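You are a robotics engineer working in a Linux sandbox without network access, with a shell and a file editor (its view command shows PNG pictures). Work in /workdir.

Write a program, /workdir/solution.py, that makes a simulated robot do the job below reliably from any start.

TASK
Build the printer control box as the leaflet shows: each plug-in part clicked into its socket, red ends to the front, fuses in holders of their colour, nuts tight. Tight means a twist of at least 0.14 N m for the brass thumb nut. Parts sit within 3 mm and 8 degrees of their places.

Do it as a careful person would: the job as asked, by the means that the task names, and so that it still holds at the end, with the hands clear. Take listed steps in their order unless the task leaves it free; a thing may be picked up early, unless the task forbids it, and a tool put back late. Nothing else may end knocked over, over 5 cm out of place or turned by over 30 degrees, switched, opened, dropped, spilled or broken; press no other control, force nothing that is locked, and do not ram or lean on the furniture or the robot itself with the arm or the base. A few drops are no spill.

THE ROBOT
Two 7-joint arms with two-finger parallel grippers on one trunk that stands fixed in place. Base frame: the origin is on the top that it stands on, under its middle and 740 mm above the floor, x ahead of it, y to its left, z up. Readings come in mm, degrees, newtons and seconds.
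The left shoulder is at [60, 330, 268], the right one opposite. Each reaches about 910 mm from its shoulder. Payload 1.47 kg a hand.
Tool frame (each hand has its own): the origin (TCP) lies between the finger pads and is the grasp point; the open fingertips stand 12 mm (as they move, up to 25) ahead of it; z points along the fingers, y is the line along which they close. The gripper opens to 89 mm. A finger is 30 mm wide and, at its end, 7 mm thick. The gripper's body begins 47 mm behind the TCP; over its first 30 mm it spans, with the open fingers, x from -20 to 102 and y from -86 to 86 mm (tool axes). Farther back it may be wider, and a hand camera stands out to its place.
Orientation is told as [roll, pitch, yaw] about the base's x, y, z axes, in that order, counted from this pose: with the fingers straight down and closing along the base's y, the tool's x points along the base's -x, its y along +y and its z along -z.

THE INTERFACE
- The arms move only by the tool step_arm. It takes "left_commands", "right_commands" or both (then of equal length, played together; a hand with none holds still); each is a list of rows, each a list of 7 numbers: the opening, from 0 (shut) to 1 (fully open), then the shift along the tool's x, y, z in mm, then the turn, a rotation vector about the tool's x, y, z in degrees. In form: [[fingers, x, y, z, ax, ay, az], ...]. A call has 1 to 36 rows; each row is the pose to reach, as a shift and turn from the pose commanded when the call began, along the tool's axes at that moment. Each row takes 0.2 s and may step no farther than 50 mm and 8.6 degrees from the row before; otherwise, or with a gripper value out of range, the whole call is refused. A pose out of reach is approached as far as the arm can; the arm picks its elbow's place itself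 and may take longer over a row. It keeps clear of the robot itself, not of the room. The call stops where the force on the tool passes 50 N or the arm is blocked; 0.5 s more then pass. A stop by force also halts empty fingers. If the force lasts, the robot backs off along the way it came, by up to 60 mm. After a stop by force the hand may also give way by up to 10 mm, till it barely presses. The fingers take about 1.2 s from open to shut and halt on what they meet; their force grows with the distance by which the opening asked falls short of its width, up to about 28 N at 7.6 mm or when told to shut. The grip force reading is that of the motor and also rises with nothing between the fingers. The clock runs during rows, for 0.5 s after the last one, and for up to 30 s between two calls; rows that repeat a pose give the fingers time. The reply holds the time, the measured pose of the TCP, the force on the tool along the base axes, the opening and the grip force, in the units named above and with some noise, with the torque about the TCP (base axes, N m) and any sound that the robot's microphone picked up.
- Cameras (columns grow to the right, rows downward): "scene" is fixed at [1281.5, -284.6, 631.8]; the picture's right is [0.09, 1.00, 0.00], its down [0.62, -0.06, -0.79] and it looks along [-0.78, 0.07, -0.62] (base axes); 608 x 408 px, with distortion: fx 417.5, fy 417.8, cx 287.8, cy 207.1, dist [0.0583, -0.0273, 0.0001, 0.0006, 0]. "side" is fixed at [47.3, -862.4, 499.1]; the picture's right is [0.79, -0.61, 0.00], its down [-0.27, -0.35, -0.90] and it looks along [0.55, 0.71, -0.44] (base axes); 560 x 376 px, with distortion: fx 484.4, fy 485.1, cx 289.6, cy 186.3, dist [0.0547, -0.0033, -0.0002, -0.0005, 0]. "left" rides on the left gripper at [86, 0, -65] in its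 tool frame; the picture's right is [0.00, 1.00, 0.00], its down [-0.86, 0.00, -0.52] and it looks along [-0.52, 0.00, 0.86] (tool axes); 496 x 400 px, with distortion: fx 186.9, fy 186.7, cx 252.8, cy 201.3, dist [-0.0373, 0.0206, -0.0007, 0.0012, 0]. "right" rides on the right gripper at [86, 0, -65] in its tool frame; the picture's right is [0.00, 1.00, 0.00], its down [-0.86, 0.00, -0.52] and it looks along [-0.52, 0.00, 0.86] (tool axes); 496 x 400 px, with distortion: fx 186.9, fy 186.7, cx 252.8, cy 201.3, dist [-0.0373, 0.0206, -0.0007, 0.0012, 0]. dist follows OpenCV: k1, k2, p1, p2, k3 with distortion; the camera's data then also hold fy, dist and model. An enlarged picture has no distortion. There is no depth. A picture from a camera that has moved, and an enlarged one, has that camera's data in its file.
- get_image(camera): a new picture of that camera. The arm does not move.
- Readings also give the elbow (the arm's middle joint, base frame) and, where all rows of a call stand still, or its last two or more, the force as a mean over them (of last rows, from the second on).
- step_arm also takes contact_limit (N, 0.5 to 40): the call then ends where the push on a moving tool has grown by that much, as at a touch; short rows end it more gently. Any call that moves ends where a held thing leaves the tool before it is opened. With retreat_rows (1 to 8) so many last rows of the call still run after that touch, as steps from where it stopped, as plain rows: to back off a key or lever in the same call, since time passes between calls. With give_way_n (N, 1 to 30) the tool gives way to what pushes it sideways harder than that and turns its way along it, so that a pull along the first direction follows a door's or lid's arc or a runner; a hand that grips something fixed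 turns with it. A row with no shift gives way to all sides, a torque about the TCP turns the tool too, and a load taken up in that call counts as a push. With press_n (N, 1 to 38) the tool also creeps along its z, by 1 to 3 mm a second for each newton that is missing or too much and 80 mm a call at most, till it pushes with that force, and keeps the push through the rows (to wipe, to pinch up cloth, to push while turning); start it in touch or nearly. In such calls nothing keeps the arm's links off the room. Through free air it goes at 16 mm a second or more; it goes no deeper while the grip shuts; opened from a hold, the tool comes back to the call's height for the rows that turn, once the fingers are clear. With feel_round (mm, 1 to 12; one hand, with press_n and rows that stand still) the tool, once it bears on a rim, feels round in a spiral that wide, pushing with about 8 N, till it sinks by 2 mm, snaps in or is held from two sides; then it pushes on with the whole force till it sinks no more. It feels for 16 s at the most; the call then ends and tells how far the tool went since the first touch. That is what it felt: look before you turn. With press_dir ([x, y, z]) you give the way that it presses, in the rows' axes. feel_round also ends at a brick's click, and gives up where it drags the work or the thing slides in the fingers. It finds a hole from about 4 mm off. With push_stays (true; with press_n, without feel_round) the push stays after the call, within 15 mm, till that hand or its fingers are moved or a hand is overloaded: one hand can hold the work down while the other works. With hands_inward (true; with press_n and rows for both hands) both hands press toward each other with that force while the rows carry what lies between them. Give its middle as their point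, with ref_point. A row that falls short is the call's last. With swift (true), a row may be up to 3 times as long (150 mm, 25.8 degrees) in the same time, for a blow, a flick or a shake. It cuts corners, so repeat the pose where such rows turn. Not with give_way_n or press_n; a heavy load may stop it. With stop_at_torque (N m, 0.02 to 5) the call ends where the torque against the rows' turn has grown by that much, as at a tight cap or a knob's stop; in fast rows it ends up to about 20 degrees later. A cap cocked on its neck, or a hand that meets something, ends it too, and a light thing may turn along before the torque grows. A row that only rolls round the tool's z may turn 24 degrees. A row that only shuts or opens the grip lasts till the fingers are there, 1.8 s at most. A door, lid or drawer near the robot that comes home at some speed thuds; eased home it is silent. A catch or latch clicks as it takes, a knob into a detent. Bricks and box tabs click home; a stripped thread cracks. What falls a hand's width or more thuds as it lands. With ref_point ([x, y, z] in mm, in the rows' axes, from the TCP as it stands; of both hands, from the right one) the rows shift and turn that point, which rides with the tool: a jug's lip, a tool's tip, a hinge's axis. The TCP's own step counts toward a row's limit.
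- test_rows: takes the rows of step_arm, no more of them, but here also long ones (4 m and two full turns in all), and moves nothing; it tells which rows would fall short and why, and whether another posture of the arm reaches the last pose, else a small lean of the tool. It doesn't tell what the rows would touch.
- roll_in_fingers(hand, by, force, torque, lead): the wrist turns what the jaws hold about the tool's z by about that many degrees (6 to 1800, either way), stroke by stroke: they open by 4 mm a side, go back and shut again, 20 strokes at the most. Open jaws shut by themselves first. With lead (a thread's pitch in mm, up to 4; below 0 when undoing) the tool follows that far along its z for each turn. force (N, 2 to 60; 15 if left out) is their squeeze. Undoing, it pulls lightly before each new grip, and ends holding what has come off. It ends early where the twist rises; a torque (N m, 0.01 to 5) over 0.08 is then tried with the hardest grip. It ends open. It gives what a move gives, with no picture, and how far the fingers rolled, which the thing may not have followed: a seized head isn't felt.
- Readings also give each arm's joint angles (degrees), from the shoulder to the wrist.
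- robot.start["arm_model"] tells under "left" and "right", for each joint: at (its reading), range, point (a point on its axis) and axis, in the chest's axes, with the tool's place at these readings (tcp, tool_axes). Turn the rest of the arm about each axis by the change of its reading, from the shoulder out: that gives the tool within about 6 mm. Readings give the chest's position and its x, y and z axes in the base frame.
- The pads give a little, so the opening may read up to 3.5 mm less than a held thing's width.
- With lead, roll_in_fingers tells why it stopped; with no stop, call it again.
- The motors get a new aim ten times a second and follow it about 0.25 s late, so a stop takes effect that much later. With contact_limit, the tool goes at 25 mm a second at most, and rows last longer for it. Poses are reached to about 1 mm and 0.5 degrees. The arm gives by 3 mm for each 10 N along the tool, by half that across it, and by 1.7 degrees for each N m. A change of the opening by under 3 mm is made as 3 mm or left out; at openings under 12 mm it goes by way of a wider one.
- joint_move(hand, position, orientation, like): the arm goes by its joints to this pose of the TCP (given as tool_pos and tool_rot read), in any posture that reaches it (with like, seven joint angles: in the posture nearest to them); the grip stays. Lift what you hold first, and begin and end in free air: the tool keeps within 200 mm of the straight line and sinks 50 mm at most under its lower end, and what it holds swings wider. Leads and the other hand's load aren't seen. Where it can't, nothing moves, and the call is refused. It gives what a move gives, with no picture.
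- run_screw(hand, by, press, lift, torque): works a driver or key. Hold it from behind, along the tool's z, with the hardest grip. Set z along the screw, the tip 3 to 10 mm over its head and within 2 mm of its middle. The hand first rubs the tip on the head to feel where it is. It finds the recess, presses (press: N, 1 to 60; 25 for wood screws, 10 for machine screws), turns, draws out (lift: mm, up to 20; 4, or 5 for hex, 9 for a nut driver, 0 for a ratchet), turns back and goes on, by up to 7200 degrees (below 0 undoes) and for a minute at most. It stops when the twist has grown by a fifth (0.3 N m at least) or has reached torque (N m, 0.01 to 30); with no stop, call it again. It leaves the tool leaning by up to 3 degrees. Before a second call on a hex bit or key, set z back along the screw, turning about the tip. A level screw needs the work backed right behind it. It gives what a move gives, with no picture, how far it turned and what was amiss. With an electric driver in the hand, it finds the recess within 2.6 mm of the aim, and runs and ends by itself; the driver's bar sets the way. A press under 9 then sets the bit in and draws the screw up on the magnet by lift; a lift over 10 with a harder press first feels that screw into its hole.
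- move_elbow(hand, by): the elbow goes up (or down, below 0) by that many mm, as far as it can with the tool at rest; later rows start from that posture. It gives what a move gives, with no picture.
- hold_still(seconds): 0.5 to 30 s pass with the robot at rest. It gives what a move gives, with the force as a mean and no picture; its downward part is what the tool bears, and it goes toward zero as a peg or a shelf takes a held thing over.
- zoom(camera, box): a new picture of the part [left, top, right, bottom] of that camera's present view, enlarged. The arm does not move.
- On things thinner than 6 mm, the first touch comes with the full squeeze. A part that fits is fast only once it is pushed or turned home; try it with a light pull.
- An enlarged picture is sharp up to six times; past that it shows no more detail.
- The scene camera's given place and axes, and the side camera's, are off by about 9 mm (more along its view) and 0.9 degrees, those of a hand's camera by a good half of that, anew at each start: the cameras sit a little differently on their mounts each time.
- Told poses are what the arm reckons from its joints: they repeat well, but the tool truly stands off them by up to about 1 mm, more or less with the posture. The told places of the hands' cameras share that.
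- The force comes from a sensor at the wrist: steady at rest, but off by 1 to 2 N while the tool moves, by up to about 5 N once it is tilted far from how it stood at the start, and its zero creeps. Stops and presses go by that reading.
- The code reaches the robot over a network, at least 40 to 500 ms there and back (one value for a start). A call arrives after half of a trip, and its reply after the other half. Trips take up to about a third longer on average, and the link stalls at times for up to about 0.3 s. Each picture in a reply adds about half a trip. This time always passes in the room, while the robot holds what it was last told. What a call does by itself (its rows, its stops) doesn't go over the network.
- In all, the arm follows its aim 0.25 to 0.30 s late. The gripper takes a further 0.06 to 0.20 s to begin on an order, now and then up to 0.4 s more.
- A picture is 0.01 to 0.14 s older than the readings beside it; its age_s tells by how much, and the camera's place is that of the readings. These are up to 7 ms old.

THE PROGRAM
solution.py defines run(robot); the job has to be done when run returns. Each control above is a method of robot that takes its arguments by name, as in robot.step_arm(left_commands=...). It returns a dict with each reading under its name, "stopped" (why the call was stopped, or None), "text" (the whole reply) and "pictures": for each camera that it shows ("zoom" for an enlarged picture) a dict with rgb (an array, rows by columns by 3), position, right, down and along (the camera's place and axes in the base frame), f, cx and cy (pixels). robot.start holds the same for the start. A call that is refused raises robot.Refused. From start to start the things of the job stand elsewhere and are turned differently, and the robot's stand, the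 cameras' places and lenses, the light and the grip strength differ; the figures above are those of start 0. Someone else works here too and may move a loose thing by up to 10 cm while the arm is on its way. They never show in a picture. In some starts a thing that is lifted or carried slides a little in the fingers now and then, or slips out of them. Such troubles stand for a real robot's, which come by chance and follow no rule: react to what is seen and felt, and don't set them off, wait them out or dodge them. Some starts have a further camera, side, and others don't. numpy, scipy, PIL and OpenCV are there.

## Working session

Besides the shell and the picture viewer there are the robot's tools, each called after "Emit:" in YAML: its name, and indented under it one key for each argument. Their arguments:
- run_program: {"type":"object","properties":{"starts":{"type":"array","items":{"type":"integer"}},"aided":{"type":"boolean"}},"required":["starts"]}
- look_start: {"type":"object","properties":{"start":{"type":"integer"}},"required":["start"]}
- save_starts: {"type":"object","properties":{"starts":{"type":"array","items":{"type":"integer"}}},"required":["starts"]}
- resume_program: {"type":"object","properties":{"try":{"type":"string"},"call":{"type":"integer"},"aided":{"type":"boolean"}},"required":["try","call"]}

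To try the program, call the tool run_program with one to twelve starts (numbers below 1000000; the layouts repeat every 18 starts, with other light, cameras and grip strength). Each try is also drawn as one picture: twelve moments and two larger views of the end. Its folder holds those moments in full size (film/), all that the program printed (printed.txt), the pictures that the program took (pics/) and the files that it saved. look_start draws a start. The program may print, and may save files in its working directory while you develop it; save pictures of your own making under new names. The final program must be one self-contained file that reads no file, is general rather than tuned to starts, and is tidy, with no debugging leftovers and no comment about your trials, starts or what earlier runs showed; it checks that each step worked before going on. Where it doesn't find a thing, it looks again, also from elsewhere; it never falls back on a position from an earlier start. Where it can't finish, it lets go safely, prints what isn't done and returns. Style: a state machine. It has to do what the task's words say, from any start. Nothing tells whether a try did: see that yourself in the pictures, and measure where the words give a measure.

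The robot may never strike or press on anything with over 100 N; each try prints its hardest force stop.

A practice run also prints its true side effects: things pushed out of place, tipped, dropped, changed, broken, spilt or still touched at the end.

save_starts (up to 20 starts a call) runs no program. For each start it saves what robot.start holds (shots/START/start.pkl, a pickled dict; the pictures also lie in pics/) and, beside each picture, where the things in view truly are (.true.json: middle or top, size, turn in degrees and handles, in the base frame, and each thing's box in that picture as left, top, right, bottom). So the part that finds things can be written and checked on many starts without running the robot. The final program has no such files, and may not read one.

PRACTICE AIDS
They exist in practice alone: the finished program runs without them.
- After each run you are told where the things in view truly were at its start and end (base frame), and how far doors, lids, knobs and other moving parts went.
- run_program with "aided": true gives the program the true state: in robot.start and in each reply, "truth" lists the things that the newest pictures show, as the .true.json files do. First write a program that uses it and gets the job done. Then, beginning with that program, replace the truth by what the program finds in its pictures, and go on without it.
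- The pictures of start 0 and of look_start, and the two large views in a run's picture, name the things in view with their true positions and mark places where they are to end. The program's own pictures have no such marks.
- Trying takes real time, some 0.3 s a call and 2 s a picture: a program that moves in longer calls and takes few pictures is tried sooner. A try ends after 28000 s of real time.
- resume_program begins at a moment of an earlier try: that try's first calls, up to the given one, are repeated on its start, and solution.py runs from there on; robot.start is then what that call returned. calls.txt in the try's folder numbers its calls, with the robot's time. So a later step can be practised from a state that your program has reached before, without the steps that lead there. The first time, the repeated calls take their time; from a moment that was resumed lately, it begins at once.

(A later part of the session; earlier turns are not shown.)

```bash
cd /workdir && cat src/l_bench.py src/m_eyes.py
```

```text
# ----------------------------------------------------------------------------
# The bench: what stands where
# ----------------------------------------------------------------------------
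LEAFLET_WIDTH, LEAFLET_HEIGHT, LEAFLET_LEAN = 420.0, 305.0, 28.0
SEARCH_AREA = np.array([(-510.0, -192.0), (510.0, 300.0)])  # from the box's middle
FOUND = 0.42  # the score from which a part counts as seen


def robot_boxes(shoulders):
    solids = [block("", 104, 104, (-30, 60)), block("", (-30, 85), 56, (-30, 120)), block("", 40, 40, (0, 700))]
    for x, y, _ in shoulders:
        solids.append(block("", (x - 80, x + 82), (y - 62, y + 62), (-30, 0)))
    slab = Boxes.around([block("", 100, 26, (0, 330)), block("", 126, 33, (0, 14))])
    return Boxes.join([Boxes.around(solids)] + [slab.at(pose((x, y, 0), turn(EZ, yaw))) for x, y, _ in shoulders for yaw in range(0, 180, 30)])


@dataclass(eq=False)
class Place:
    """Where a part belongs: a pose on its host, how deep it sinks in and how hard it is pushed home."""

    name: str
    kind: Kind
    host: object  # the box, or the place of the part that carries this one
    offset: tuple
    depth: float
    push: float
    most_lean: float = 10.0
    part: Thing = None

    @property
    def carrier(self):
        return self.host.part if isinstance(self.host, Place) else self.host

    @property
    def pose(self):
        return self.carrier.pose @ pose(self.offset)


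def leaflet_places(box):
    """All places, in the leaflet's order."""
    def each(name, host, spots, z, depth, push, most_lean=10.0):
        return [Place(name + f" {k + 1}" * (len(spots) > 1), KINDS[name], host, (*spot, z), depth, push, most_lean) for k, spot in enumerate(spots)]

    (board,), (lid,) = each("mainboard", box, [(0, 0)], 10, 6, 8, 25), each("lid", box, [(0, 0)], 16, 30, 8, 45)
    return [board, *each("driver", board, DRIVER_SOCKETS, PCB_TOP, 6, 36), *each("relay", board, [RELAY_SOCKET], PCB_TOP, 6, 36),
            *each("wifi", board, [WIFI_SOCKET], PCB_TOP, 6, 36), *each("terminal", board, TERMINAL_SOCKETS, PCB_TOP, 6, 36),
            *(place for colour, spot in FUSE_SOCKETS.items() for place in each(f"{colour} fuse", board, [spot], PCB_TOP, 6.5, 36)),
            *each("grommet", box, [(-88.5, -12), (88.5, 12)], 24, 22, 30), lid, *each("nut", box, STUDS, 49, 12, 4, 1),
            *each("fan", lid, [(0, 0)], 33, 10, 30), *each("guard", lid, [(0, 0)], 45.6, 7.4, 30)]


class Bench:
    """The fixed things, and the parts that have been found."""

    def __init__(self, kit, shoulders):
        self.kit, self.to_kit = kit, inverse(kit)
        self.ground = None
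        self.things = []
        self.box = Thing(BOX, kit)
        self.places = leaflet_places(self.box)
        self.mistaken = []  # finds that a close look did not bear out
        self.floor = Boxes.around([block("", *BOARD.T, (-100, 0)), block("", 2400, 2400, (-300, -BOARD_THICKNESS))]).at(kit)
        self.fixtures = Boxes.join([Boxes.around(box_walls() + box_bosses() + fuse_holders() + [MAINBOARD_STAND]).at(kit), robot_boxes(shoulders)])
        self.beyond = Boxes.around([block("", 1600, (SEARCH_AREA[1, 1], 900), (-50, 70))]).at(kit)
        self.leaflet = self.leaflet_boxes(0, BOARD[1, 1], 0, 740)
        self.unexplored = Boxes.around([block("", *SEARCH_AREA.T, (0, 55))]).at(kit)

    def leaflet_boxes(self, x, y, yaw, width=LEAFLET_WIDTH):
        foot = self.kit @ pose((x, y, -BOARD_THICKNESS), turn(EZ, yaw) @ turn(EX, -LEAFLET_LEAN))
        return Boxes.around([block("", width + 16, (-1, 200), (0, LEAFLET_HEIGHT))]).at(foot)

    def standing(self, without=()):
        """All that rises above the table and the kit board."""
        return Boxes.join([self.fixtures, self.leaflet] + [thing.boxes for thing in self.things if thing not in without])

    def obstacles(self, without=()):
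        return Boxes.join([self.floor, self.beyond, self.standing(without)] + ([] if self.things else [self.unexplored]))

    def of_kind(self, kind):
        return [thing for thing in self.things if thing.kind is kind]

    def free_holders(self):
        holders = [Place("spare holder", None, Thing(HOLDERS, self.kit), (*at, 0), 5.5, 4, 35) for at in FUSE_HOLDERS]
        return [place for place in holders if all(np.linalg.norm(thing.middle - apply(place.pose, 10 * EZ)) > 9 for thing in self.things)]

    def screen(self, views, without=()):
        for view in views:
            view.screens = Boxes.join([view.hand, self.standing(without), self.floor.grown(-3).only([0])])

    def floors(self, kind, point, leeway):
        """The levels on which a part near a point may rest."""
        top, inset, reach = self.kit[2, 3], self.ground.inset(point), leeway + kind.shape.radius
        if kind.name == "mainboard":
            return [top + MAINBOARD_RISE]
        if np.all(np.abs(apply(self.to_kit, point)[:2]) < (90, 55)):
            return list(top + np.arange(4, 62, 4.0))
        return [top] if inset > reach else [top - BOARD_THICKNESS] if inset < -reach else list(top - np.arange(0, 13, 4.0))

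    def find_leaflet(self, views):
        """Its foot is where the dark table ends behind the kit board, along a line of its width."""
        points = grid(np.arange(-520, 520, 2.0), np.arange(150, 420, 2.0), -BOARD_THICKNESS)
        flat, near = apply(self.kit, points), points[..., 1] < BOARD[1, 1] + 45
        total, count = np.zeros(points.shape[:2]), np.zeros(points.shape[:2])
        for view in views:
            view.screens = Boxes.join([view.hand] + [thing.boxes.grown(3) for thing in self.of_kind(KINDS["lid"])])
            seen = view.shows(view.project(flat), 3) & (self.ground.inset(view.on_level(view.project(flat), self.kit[2, 3])) < -2)
            if seen.sum() > 500:
                seen[seen] = view.sees(flat[seen])
            if np.sum(seen & near) > 500:
                tone = sample(view.smooth, view.project(flat))[..., 0] + 1
                total += seen * (2 * ramp(tone / np.percentile(tone[seen & near], 40), 1.15, 1.5) - 1)
                count += seen
        paper = (total / np.maximum(count, 1)).astype(np.float32)
        along = np.linspace(-0.49, 0.49, 30) * LEAFLET_WIDTH
        ends = np.array([-0.5, 0.5]) * LEAFLET_WIDTH
        probes = [(lattice(along, (3, 6)), 1), (lattice(along, (-3, -10, -20)), -1),
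                  (lattice(ends * 0.985, range(4, 40, 6)), 0.2), (lattice(ends * 1.03, range(-10, 10, 6)), -0.2)]
        lines = lattice(np.arange(-200, 201, 8.0), np.arange(BOARD[1, 1], 350, 2.0), np.arange(-25, 25.1, 1.0))
        lines = lines[lines[:, 1] - LEAFLET_WIDTH / 2 * np.abs(np.sin(np.radians(lines[:, 2]))) > BOARD[1, 1]]
        middles, ways = lines[:, :1] + 1j * lines[:, 1:2] - complex(*points[0, 0, :2]), np.exp(1j * np.radians(lines[:, 2:]))
        scores = 0
        for offsets, weight in probes:
            cells = (middles + ways * (offsets @ (1, 1j))) / 2
            scores = scores + weight * ndimage.map_coordinates(paper, [cells.imag, cells.real], order=0).mean(1)
        if scores.max() > 0.8:
            self.leaflet = self.leaflet_boxes(*lines[np.argmax(scores)])

    def chart(self, views, marks):
        """A grid over the search area, and how much of each mark the views show at its points."""
        points = apply(self.kit, grid(*(np.arange(*span, 3.0) for span in SEARCH_AREA.T)))
        points[..., 2] = self.ground.level(points) + 9
        self.screen(views)
        total, count = np.zeros((2, len(marks), *points.shape[:2]))
        for view in views:
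            seen = view.shows(view.project(points), 3)
            seen[seen] = view.sees(points[seen])
            bare = seen.copy()
            if "black" in marks:
                behind = view.on_level(view.project(points[seen]), points[seen][:, 2:] - 11)
                bare[seen] = view.sees(behind) & (apply(self.to_kit, behind)[:, 1] > SEARCH_AREA[0, 1])
            for window in ndimage.find_objects(seen.astype(int)):
                shares = np.maximum(self.ground.evidence(view, points[window], marks), 0)
                if "black" in marks:
                    shares[marks.index("black")] = np.maximum(shares[marks.index("black")], self.ground.roughness(view, points[window]))
                weights = np.array([bare if mark == "black" else seen for mark in marks])
                total[(..., *window)] += shares * weights[(..., *window)]
                count += weights
        total *= ramp(self.ground.inset(points), -170, -20)
        return points, dict(zip(marks, total / np.maximum(count, min(2, len(views)))))

    def best_views(self, views, point, radius, count=4):
        """The sharpest views of a point, each from another side."""
        rim = point + radius * np.array([EX, -EX, EY, -EY, 0 * EZ])
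        worth = np.array([view.sees(rim).mean() ** 3 * view.f / np.linalg.norm(view.eye - point) for view in views])
        chosen = []
        while len(chosen) < count and worth.max() > 0.1:
            chosen.append(views[np.argmax(worth)])
            worth *= [ramp(np.linalg.norm(view.eye - chosen[-1].eye), 10, 100) for view in views]
        return chosen

    def candidates(self, views, points, chart, kinds):
        """Poses for these kinds, tried where their mark shows most."""
        radius = max(kind.shape.radius for kind in kinds)
        chart = cv2.GaussianBlur(chart, (0, 0), radius / 8) - cv2.GaussianBlur(chart, (0, 0), radius / 3)
        lacking = sum(kind.count - len(self.of_kind(kind)) for kind in kinds)
        found = []
        for _ in range(lacking + 7):
            peak = np.unravel_index(np.argmax(chart), chart.shape)
            if chart[peak] < 0.02 or sum(thing.score > FOUND + 0.2 for thing in found) >= lacking:
                break
            centre, leeway = points[peak] + (0, 0, radius / 6 * (radius > 50)), 4 + radius / 3
            chart[np.linalg.norm(points - points[peak], axis=2) < 1.1 * radius] = 0
            chosen = self.best_views(views, centre, 0.7 * radius)
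            if chosen:
                rivals = [Thing(kind, *search_pose(kind, chosen, self.ground, centre, leeway, self.floors(kind, centre, leeway), 3))
                          for kind in kinds]
                best = max(rivals, key=lambda thing: thing.score)
                twins = [thing for thing in found if np.linalg.norm(thing.middle - best.middle) < 0.7 * radius]
                if all(twin.score < best.score for twin in twins):
                    found = [thing for thing in found if thing not in twins] + [best]
        return found

    def discover(self, views):
        """Adds the parts that the views show and that are still unaccounted for, the large ones first."""
        for smallest, largest in ((50, 200), (0, 50)):
            kinds = [k for k in KINDS.values() if len(self.of_kind(k)) < k.count and smallest < k.shape.radius < largest]
            if kinds:
                points, charts = self.chart(views, sorted({kind.mark for kind in kinds}))
            for (mark, _), group in itertools.groupby(kinds, key=lambda kind: (kind.mark, kind.shape.radius > 22)):
                found = self.candidates(views, points, charts[mark], list(group))
                for thing in sorted(found, key=lambda thing: -thing.score):
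                    doubted = any(old.kind is thing.kind and np.linalg.norm(old.middle - thing.middle) < 6 for old in self.mistaken)
                    crowded = any(thing.boxes.clearance(other.boxes, enough=1.0)[0] < -3 for other in self.things)
                    if thing.score > FOUND + (0.15 if doubted or crowded else -0.12) and len(self.of_kind(thing.kind)) < thing.kind.count:
                        self.things.append(thing)
                        near = np.linalg.norm(points - thing.middle, axis=2) < thing.kind.shape.radius + 20
                        near[near] = thing.boxes.distances(points[near]).min(1) < 4 + thing.kind.shape.radius / 10
                        for chart in charts.values():
                            chart[near] = 0
                self.screen(views)
            if smallest and kinds:
                self.find_leaflet(views)


# ----------------------------------------------------------------------------
# Looking with the hand's camera
# ----------------------------------------------------------------------------
# (lean of the line of sight, tilt of the tool, cost)
STANCES = ((35, 0, 0), (42, 18, 8), (52, 38, 20), (62, 52, 35), (22, -12, 25), (68, 62, 60))
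# (bearing from the arm's own, lean, tilt, distance)
CALIBRATION_VIEWS = ((-130, 25, 0, 230), (-70, 45, 30, 230), (-10, 15, -5, 200), (20, 50, 40, 260), (70, 40, 15, 220), (130, 25, 0, 230))


def angle_apart(a, b):
    return np.abs((np.asarray(a) - b + 180) % 360 - 180)


class Eyes:
    """Takes the hand's camera to where it sees what is asked for."""

    def __init__(self, arm, bench):
        self.arm, self.bench = arm, bench

    def go_to_any(self, goals, costs, suits=lambda goal: True):
        """Goes to the cheapest goal that the arm can take; its index."""
        obstacles, bulk = self.bench.obstacles(), self.arm.bulk()
        joints, reached = self.arm.kinematics.solve(goals)
        order = np.argsort(np.array(costs) + 0.15 * np.abs(joints - self.arm.joints).max(1))
        fit = (k for k in order if reached[k] and bulk.at(goals[k]).clearance(obstacles)[0] > 12
               and link_boxes(self.arm.kinematics.chain(joints[k])[0][0]).clearance(obstacles, enough=1.0)[0] > -15 and suits(goals[k]))
        for k in itertools.islice(fit, 5):
            try:
                self.arm.travel(goals[k], obstacles, joints[k])
                return k
            except Setback:
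                continue
        raise Setback("there is no place to look from")

    def stand_to_see(self, target, away, bearing_cost, stances=STANCES, without=()):
        choices = list(itertools.product(range(0, 360, 15), stances))
        goals = []
        for bearing, (lean, tilt, _) in choices:
            axes = turn(EZ, bearing) @ turn(EY, -tilt) @ DOWN
            goals.append(pose(target + away * turn(EZ, bearing) @ turn(EY, -lean) @ EZ - axes @ CAMERA_MOUNT[:3, 3], axes))
        screens, rim = self.bench.standing(without), target + lattice((-8, 8), (-8, 8), (0,))
        hidden = [screens.hides(rim, (goal @ CAMERA_MOUNT)[:3, 3]).mean() if without else 0 for goal in goals]
        costs = [bearing_cost(bearing) + stance[2] + 150 * share for (bearing, stance), share in zip(choices, hidden)]
        return choices[self.go_to_any(goals, costs)][0]

    def box_views(self, spin):
        kit, views = self.bench.kit, []
        outward = heading(kit[:3, 3] - self.arm.kinematics.shoulder) + spin
        for bearing, lean, tilt, away in CALIBRATION_VIEWS:
            self.stand_to_see(apply(kit, (0, 0, 20)), away, partial(angle_apart, outward + bearing), ((lean, tilt, 0), (25, 0, 30)))
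            views.append(self.arm.look(apply(kit, block("", 180, 110, (0, 55)).corners), 25))
            views[-1].screens = views[-1].hand.grown(4)
        return views

    def close_views(self, thing, bearings, count=2):
        """Pictures of a part from sides other than the given bearings, which are added to."""
        radius, views = thing.kind.shape.radius, []

        def sameness(bearing):
            return sum(weight * max(80 - angle_apart(bearing, used), 0) for used, weight in zip(bearings[::-1], (1.5, 0.6, 0.6)))

        for _ in range(count):
            bearings.append(self.stand_to_see(thing.middle, 145 + 0.6 * radius, sameness, without=[thing]))
            views.append(self.arm.look(thing.corners, 22))
        return views

    def survey_views(self, height, stations, spin):
        """Pictures of the whole search area, from stations along the kit board, facing its back and then its front."""
        kit, views = self.bench.kit, []
        tiles = lattice(np.linspace(-400, 400, 5), (-80, 165), (0,))
        for x, facing in [(x, 1) for x in stations] + [(x, -1) for x in stations[::-1]]:
            shares = np.linspace(1, 0.4, 9)
            goals = [kit @ pose((x * share, 20 - 35 * facing, height), turn(EZ, 90 * facing + spin) @ DOWN) for share in shares]
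            try:
                self.go_to_any(goals, -1000 * shares, lambda goal: np.linalg.norm((goal[:3, 3] - self.arm.kinematics.shoulder)[:2]) > 235)
            except Setback:
                continue
            views.append(self.arm.look(apply(kit, tiles), 200))
            for tile in tiles:
                if np.linalg.norm((apply(kit, tile) - views[-1].eye)[:2]) < 360:
                    views.append(self.arm.look(apply(kit, block("", 210, 245, (-12, 0)).corners + tile), 0))
        return views
```

```bash
cd /workdir && cat src/n_plan.py src/o_hands.py src/p_job.py
```

```text
# ----------------------------------------------------------------------------
# Planning: a grasp that suits both where a part lies and where it is to go
# ----------------------------------------------------------------------------
GAPS = ((5.0, 0.0), (3.2, 0.6), (2.2, 1.5))  # between pad and part while the hand is open, with their costs
RELEASE_GAP = 2.5
LEAST_OPENING = 12.5
HOVER = 32.0


def opening_for(width, gap):
    return min(max(width + 2 * gap, LEAST_OPENING), FULL_OPENING)


def way_out(tool):
    """Upward, in the plane of the pads."""
    return unit(EZ - tool[2, 1] * tool[:3, 1])


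def lean_of(tools):
    return np.degrees(np.arccos(np.clip(-tools[..., 2, 2], -1, 1)))


@dataclass(eq=False)
class Grasps:
    """All the ways to lay the pads on one handle with the tool turned one way; in the part's frame."""

    kind: Kind
    handle: Handle
    axes: np.ndarray

    @cached_property
    def tool(self):
        return pose((self.handle.low + self.handle.high) / 2 - fingertip(self.handle.width) * self.axes[:, 2], self.axes)

    @cached_property
    def choices(self):
        """The shifts of the tool at which the pads hold enough of the handle and meet nothing else of the part; and their costs."""
        size, width = self.handle.high - self.handle.low, self.handle.width
        steps = [(np.arange(12) - 5.5) / 12 * side if k != self.handle.axis else (0,) for k, side in enumerate(size)]
        face, whole = lattice(*steps) @ self.axes, np.prod(size) / width
        offsets = lattice(np.arange(-20, 21, 2.0), (0,), np.arange(-9, 12, 0.7))
        covered = (np.abs(face[:, 0] - offsets[:, :1]) < PAD_HALF_WIDTH - 1) & (face[:, 2] < offsets[:, 2:] - 0.8)
        areas = covered.mean(1) * whole
        off_centre = np.abs(covered @ face[:, 0]) / np.maximum(covered.sum(1), 1)
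        fingers = hand_boxes(width + 12, width + 0.9).grown((1.2, 0, 1.4)).at(self.tool)
        shifts = offsets @ self.axes.T
        good = (areas > 11) & (fingers.clearance(self.kind.boxes, shifts, 1.0) > 0)
        return shifts[good], (60 / np.maximum(areas, 1) + 0.1 * off_centre + 0.03 * np.abs(offsets[:, 0]))[good]


@cache
def grasps_of(kind):
    found = []
    for handle, angle, sign in itertools.product(kind.handles, range(0, 360, 5), SIGNS):
        across = sign * np.eye(3)[handle.axis]
        along = turn(across, angle) @ np.eye(3)[handle.axis - 1]
        found.append(Grasps(kind, handle, np.column_stack([np.cross(across, along), across, along])))
    return found


@dataclass
class Move:
    """One carry of a part, from its pose to a target pose."""

    start: np.ndarray
    target: np.ndarray
    grasp: np.ndarray  # the tool in the part's frame
    width: float
    opening: float
    cost: float
    place: object = None  # the place that the part is fitted into; none where it is only set down


class Planner:
    def __init__(self, kinematics, bench, thing):
        self.kinematics, self.bench, self.kind = kinematics, bench, thing.kind
        self.standing = Boxes.join([bench.standing([thing]), bench.beyond])

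    def crowding(self, hand, tool, shifts):
        """The cost of having the hand at each shift from a pose; without end where it does not fit."""
        hand = hand.at(tool)
        costs = np.full(len(shifts), np.inf)
        above = hand.clearance(self.bench.floor, shifts, 3.0)
        fits = above > 0.6
        if fits.any():
            room = hand.clearance(self.standing, shifts[fits], 7.0)
            costs[fits] = np.where(room > 1.0, 4 / np.maximum(room, 1) - 4 / 7 + 0.8 / above[fits], np.inf)
        return costs

    def arm_is_clear(self, joints):
        return link_boxes(self.kinematics.chain(joints)[0][0]).clearance(Boxes.join([self.standing, self.bench.floor]), enough=1.0)[0] > -15

    def take_costs(self, grasps, start, slack):
        """For each choice of the grasps: the cost of taking the part where it lies, and the opening to do it with."""
        shifts, costs = grasps.choices
        tool, width = start @ grasps.tool, grasps.handle.width
        openings = np.array([opening_for(width, gap + slack) for gap, _ in GAPS])
        each = np.array([extra + self.crowding(hand_boxes(opening, width, 6), tool, shifts @ start[:3, :3].T)
                         for opening, (_, extra) in zip(openings, GAPS)])
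        fingers = hand_boxes(openings[0]).at(grasps.tool)
        for rise in (5, 12, 20):
            each[:, fingers.clearance(self.kind.boxes, shifts + rise * way_out(tool) @ start[:3, :3], 1.0) < 0.6] = np.inf
        return costs + each.min(0), openings[each.argmin(0)]

    def search(self, start, targets, costs, most_lean, skews=(0,), follows=lambda k: True, wanted=5):
        """The cheapest move from the start pose to one of the targets."""
        targets = np.array(targets)
        ups, group = np.unique(targets[:, 2, :3].round(2), axis=0, return_inverse=True)
        options = []
        for spin, skew in itertools.product(self.kind.spins, skews):
            T = self.kind.turned(start, start[:3, :3].T @ turn(EZ, skew) @ start[:3, :3] @ spin)
            for grasps in grasps_of(self.kind):
                first, *later = np.degrees(np.arccos(np.clip(-np.vstack([T[2, :3], ups]) @ grasps.axes[:, 2], -1, 1)))
                options += [(grasps.handle.cost + (first / 33) ** 2 + 2 * lean / most_lean + 3 * (lean / most_lean) ** 4 + abs(skew) / 5, grasps, T, up, skew)
                            for up, lean in enumerate(later) if first < 78 and lean <= most_lean + 1]
        options.sort(key=lambda option: option[0])
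        if not options:
            return None
        postures, reached = self.kinematics.solve([T @ grasps.tool for _, grasps, T, _, _ in options], margin=9.0)
        moves = []
        for (base, grasps, T, up, skew), posture in zip(itertools.compress(options, reached), postures[reached]):
            if len(moves) >= wanted or any(move.cost < base + 1 for move in moves):
                break
            mine = np.nonzero(group.ravel() == up)[0]
            shifts, width = grasps.choices[0], grasps.handle.width
            hand = hand_boxes(opening_for(width, RELEASE_GAP), width, 6)
            sample_target = targets[mine[0]]
            if not len(shifts) or hand.at(sample_target @ grasps.tool).clearance(self.bench.floor, shifts @ sample_target[:3, :3].T, 1.0).max() < 0.6:
                continue
            taking, openings = self.take_costs(grasps, T, self.kind.shape.radius * abs(np.radians(skew)) * 0.7)
            if taking.min() == np.inf or not self.arm_is_clear(posture):
                continue
            shifts, openings, taking = (values[taking < np.inf] for values in (shifts, openings, taking))
            ends, within = self.kinematics.solve(targets[mine] @ grasps.tool, margin=12.0)
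            extra = np.array(costs)[mine] + 0.002 * np.abs(ends - posture).max(1) + 0.02 * np.maximum(np.abs(ends[:, 6]) - 120, 0)
            for k in [k for k in np.argsort(extra) if within[k]][:40]:
                target = targets[mine[k]]
                total = taking + self.crowding(hand, target @ grasps.tool, shifts @ target[:3, :3].T)
                grasp = shifted(grasps.tool, shifts[total.argmin()])
                if total.min() < np.inf and self.arm_is_clear(ends[k]) and self.can_reach(T @ grasp, posture) and follows(mine[k]):
                    moves.append(Move(T, target, grasp, width, openings[total.argmin()], base + extra[k] + total.min()))
                    break
        return min(moves, key=lambda move: move.cost, default=None)

    def can_reach(self, tool, posture):
        outward = 6 * unit(tool[:3, 3] - self.kinematics.shoulder)
        return self.kinematics.solve([shifted(tool, outward + rise * way_out(tool)) for rise in (0, HOVER)], posture)[1].all()

    def into(self, place, start, wanted=5):
        """A move straight into a place."""
        targets = [self.kind.turned(place.pose, axes) for axes in self.kind.symmetries]
        move = self.search(start, targets, np.zeros(len(targets)), place.most_lean, wanted=wanted)
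        return move and replace(move, place=place)

    @cached_property
    def spots(self):
        """Free spots on the kit board to set the part down on, with their costs."""
        radius = self.kind.shape.radius
        inset = 0.6 * radius + 12
        points = apply(self.bench.kit, lattice(*(np.arange(low + inset, high - inset, 10.0) for low, high in BOARD.T), (0,)))
        room = self.standing.distances(points + 3 * EZ).min(1) - radius
        reach = np.linalg.norm((points - self.kinematics.shoulder)[:, :2], axis=1)
        costs = np.where(room > 10, 40 / np.clip(room, 10, 50) + (np.maximum(np.abs(reach - 470) - 110, 0) / 70) ** 2, np.inf)
        spots = []
        while costs.min() < 9 and len(spots) < 16:
            spots.append((points[costs.argmin()], costs.min()))
            costs = np.where(np.linalg.norm(points - spots[-1][0], axis=1) < 45, np.inf, costs)
        return spots

    def aside(self, start, ups, then, skews=(0,)):
        """A move to a free spot, with one of these sides up, from which the next step can be made."""
        targets, costs = [], []
        for up, (spot, cost), yaw in itertools.product(ups, self.spots, range(0, 360, 20)):
            axes = turn(EZ, yaw) @ swing(up, EZ)
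            heights = self.kind.shape.hull @ axes[2]
            targets.append(pose(spot - axes @ self.kind.shape.middle * (1, 1, 0) - heights.min() * EZ, axes))
            costs.append(cost + 0.1 * np.ptp(heights) + 0.5 * axes[:, 2] @ unit((spot - self.kinematics.shoulder) * (1, 1, 0)))
        tried = {}

        def follows(k):
            if k not in tried and len(tried) < 25:
                tried[k] = then(targets[k])
            return tried.get(k)

        return self.search(start, targets, costs - np.min(costs), 76, skews, follows) if targets else None

    def stood_up(self, place, start, sure=False):
        """A move that leaves the part upright and within reach."""
        if "fuse" in self.kind.name:
            moves = [self.into(holder, start) for holder in self.bench.free_holders()]
            return min(filter(None, moves), key=lambda move: move.cost, default=None)
        return self.aside(start, np.unique(self.kind.symmetries[:, 2].round(), axis=0), lambda T: sure or self.into(place, T, 1))

    def plan(self, place, start):
        """The next move that brings the part nearer to its place."""
        def can_go_on(T):
            return self.into(place, T, 1) or self.stood_up(place, T, True)

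        sides = [EX, -EX, EY, -EY] if self.kind.tumbles else []
        present = max(sides + [EZ, -EZ], key=lambda up: up @ start[2, :3])
        return (self.into(place, start) or self.stood_up(place, start) or self.aside(start, sides, can_go_on)
                or self.aside(start, [present], lambda T: present[2] < 0 or can_go_on(T), (0, -12, 12, -24, 24)))


# ----------------------------------------------------------------------------
# Handling: taking a part, setting it down, fitting it and pushing it home
# ----------------------------------------------------------------------------
WORLD = np.eye(4)


class Hands:
    def __init__(self, arm, bench):
        self.arm, self.bench = arm, bench
        self.held = None  # the part between the fingers
        self.grasp = None  # the tool in its frame
        self.width = 0.0

    def rise(self, by):
        self.arm.shift(by * way_out(self.arm.aim), stride=15)

    def refind(self, thing, view):
        """Moves a part to where one more view shows it; its score there."""
        self.bench.screen([view], [thing])
        prior = doubts(thing.pose, WORLD, (3, 3, 0.3), (1, 1, 3))
        found, score = fit_edges(thing.kind.shape, thing.pose, [view], (8,) + REACHES, prior, thing.pose)
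        score += 0.5 * Clues(view, self.bench.ground, thing.kind, thing.middle, 0).colour_score(found)
        if score > FOUND:
            thing.pose = found
        return score

    def take(self, thing, move):
        arm = self.arm
        grasp = inverse(thing.pose) @ move.start @ move.grasp
        out = way_out(thing.pose @ grasp)
        arm.set_opening(move.opening)
        arm.travel(shifted(thing.pose @ grasp, HOVER * out), self.bench.obstacles())
        if self.refind(thing, arm.look(thing.corners, 10)) < FOUND:
            raise Setback(f"the {thing.kind.name} is no longer where it was")
        tool = thing.pose @ grasp
        clear = np.clip(np.max((thing.corners - apply(tool, fingertip(move.opening) * EZ)) @ out) + PAD_HALF_WIDTH * abs(tool[2, 0]) + 2, 4, HOVER - 4)
        if arm.line(shifted(tool, clear * out), contact_limit=4):
            arm.trim(shifted(tool, clear * out))
            arm.line(shifted(arm.aim, (3 - clear) * out), stride=3, contact_limit=4) and arm.shift(-3 * out, stride=1, contact_limit=3)
        short = (arm.tool[:3, 3] - tool[:3, 3]) @ out
        if short > 3:
            raise Setback(f"the fingers met something {short:.0f} mm above their grasp")
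        if arm.stopped:
            arm.shift(0.7 * out)
        arm.set_opening(0)
        self.held, self.width = thing, move.width
        self.grasp = inverse(thing.pose) @ arm.tool
        self.grasp = shifted(self.grasp, grasp[:3, 1] * ((grasp - self.grasp)[:3, 3] @ grasp[:3, 1]))
        move.target = move.target @ move.grasp @ inverse(grasp)
        self.feel_hold()
        arm.shift(6 * out, stride=3)
        self.rise(HOVER)
        self.study_hold()

    def feel_hold(self):
        if abs(self.arm.width - self.width + 1) > 4:
            raise Setback(f"the fingers stand at {self.arm.width:.1f} mm and do not hold the {self.held.kind.name} as planned")

    def study_hold(self):
        """Measures how the part sits in the fingers."""
        arm, thing = self.arm, self.held
        self.feel_hold()
        thing.pose = expected = arm.tool @ inverse(self.grasp)
        view = arm.look(thing.corners, 6)
        prior = doubts(expected, arm.tool, (3, 2, 0.8), (3, 8, 3))
        thing.pose, thing.score = fit_edges(thing.kind.shape, expected, [view], (12, 8) + REACHES, prior, expected)
        self.grasp = inverse(thing.pose) @ arm.tool
        arm.load = thing.kind.boxes.at(inverse(self.grasp))

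    def carry(self, target, height):
        self.arm.travel(shifted(target @ self.grasp, height * EZ), self.bench.obstacles([self.held]))
        self.study_hold()

    def let_go(self, gap=RELEASE_GAP):
        if self.held:
            self.held.pose = self.arm.tool @ inverse(self.grasp)
        self.arm.set_opening(opening_for(max(self.width, self.arm.width), gap))
        self.held = self.arm.load = None

    def ease_off(self, rest):
        """Backs off until the tool hardly pushes."""
        for _ in range(3):
            push = self.arm.force[2] - rest
            if push < 1.5:
                return
            self.arm.shift(0.28 * push * EZ)

    def set_down(self, move):
        arm = self.arm
        self.carry(move.target, 25)
        rest = arm.force[2]
        if arm.line(shifted(move.target @ self.grasp, 3 * EZ), contact_limit=4):
            arm.shift(-7 * EZ, stride=0.7, contact_limit=2.5)
        self.ease_off(rest)
        height = (arm.tool @ inverse(self.grasp))[2, 3] - move.target[2, 3]
        if height > 4:
            raise Setback(f"the part met something {height:.0f} mm above the board")
        self.let_go(5)
        self.rise(HOVER)

    def refind_host(self, place):
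        host = place.carrier
        view = self.arm.look(host.corners if place.host is not self.bench.box else np.vstack([host.corners, self.held.corners]), 4)
        others = [thing.boxes.grown(0.5) for thing in self.bench.things if thing is not host]
        view.screens = Boxes.join([view.hand.grown(1), *others] + [self.bench.box.boxes] * (host is not self.bench.box))
        prior = doubts(host.pose, WORLD, (2, 2, 0.4), (0.1, 0.1, 1))
        found, score = fit_edges(host.kind.shape, host.pose, [view], REACHES, prior, host.pose)
        if score > 0.3:
            host.pose = found
        return score

    def fit(self, move):
        """Lowers the held part into a place; how far above its seat it then stands."""
        arm, place = self.arm, move.place
        seat = inverse(place.pose) @ move.target
        self.carry(move.target, place.depth + 12)
        self.refind_host(place)
        goal = place.pose @ seat @ self.grasp
        rest, arm.clicked = arm.force[2], False
        if arm.line(shifted(goal, (place.depth + 3) * EZ), stride=3, contact_limit=4):
            arm.trim(shifted(goal, (place.depth + 3) * EZ))
            arm.shift(-(place.depth + 6) * EZ, stride=1, contact_limit=4)
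        for push in sorted({min(push, place.push) for push in (8, 16, 26, 36)}):
            if not arm.clicked:
                arm.play([arm.aim] * 4, press_n=push, press_dir=(-arm.aim[2, :3]).tolist())
        self.ease_off(rest)
        return arm.tool[2, 3] - goal[2, 3]

    def tighten(self):
        arm = self.arm
        for _ in range(6):
            reply = arm.call("roll_in_fingers", hand=arm.side, by=1800, force=20, torque=0.25, lead=1.0)
            if "twist" in reply["text"]:
                break
        arm.aim, arm.opening = arm.tool, arm.width
        self.held.pose = arm.tool @ inverse(self.grasp)
        self.held = arm.load = None


# ----------------------------------------------------------------------------
# The job, as a state machine: each state does one step and returns the next
# ----------------------------------------------------------------------------
class Job:
    def __init__(self, robot):
        self.robot = robot
        self.arm = self.bench = self.eyes = self.hands = None
        self.place = self.thing = self.move = None
        self.tries = Counter()

    def run(self):
        state = self.find_box
        while state:
            try:
                state = state()
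            except Setback as setback:
                print(f"{self.place.name if self.place else 'setting up'}: {setback}")
                state = self.recover

    def find_box(self):
        kit = guess_kit([View(picture) for picture in self.robot.start["pictures"].values()])
        arms = [Arm(self.robot, side) for side in ("left", "right")]
        shoulders = [arm.kinematics.shoulder for arm in arms]
        self.arm, idle = sorted(arms, key=lambda arm: apply(inverse(kit), arm.kinematics.shoulder)[1])
        idle.fold_away()
        kit, self.arm.correction, score = calibrate(Eyes(self.arm, Bench(kit, shoulders)).box_views(0), kit)
        self.bench = Bench(kit, shoulders)
        self.eyes, self.hands = Eyes(self.arm, self.bench), Hands(self.arm, self.bench)
        return self.survey

    def survey(self):
        views = self.eyes.survey_views(250, (-300, 0, 300), 0)
        self.bench.ground = self.bench.ground or Ground(self.bench.kit, views)
        self.bench.discover(views)
        return self.choose

    def choose(self):
        self.place = next((place for place in self.bench.places if place.part is None and self.tries[place] < 3 and place.carrier), None)
        if self.place is None:
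            return None
        fitted = [place.part for place in self.bench.places]
        loose = [thing for thing in self.bench.of_kind(self.place.kind) if thing not in fitted]
        if not loose:
            raise Setback("no such part is in view")
        self.thing = max(loose, key=lambda thing: thing.score)
        return self.inspect

    def inspect(self):
        thing = self.thing
        self.arm.set_opening(FULL_OPENING)
        views = self.eyes.close_views(thing, [])
        self.bench.screen(views, [thing])
        found, thing.score = search_pose(thing.kind, views, self.bench.ground, thing.middle, 10, self.bench.floors(thing.kind, thing.middle, 10))
        if thing.score < FOUND:
            raise Setback("the part is not where it was seen")
        thing.pose = found
        return self.take

    def take(self):
        self.move = Planner(self.arm.kinematics, self.bench, self.thing).plan(self.place, self.thing.pose)
        if self.move is None:
            self.thing.score = 0
            raise Setback("no grasp reaches the part")
        self.hands.take(self.thing, self.move)
        return self.fit if self.move.place else self.set_down

    def set_down(self):
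        self.hands.set_down(self.move)
        return self.inspect

    def fit(self):
        self.hands.fit(self.move)
        if self.thing.kind.name == "nut":
            self.hands.tighten()
        else:
            self.hands.let_go()
        self.hands.rise(HOVER)
        if self.move.place is not self.place:
            return self.inspect
        self.hands.refind(self.thing, self.arm.look(self.thing.corners, 10))
        self.place.part = self.thing
        return self.choose

    def recover(self):
        self.tries[self.place] += 1
        if sum(self.tries.values()) > 12:
            return None
        if self.hands.held:
            self.hands.let_go()
        self.hands.rise(HOVER)
        return self.choose


def run(robot):
    Job(robot).run()
```

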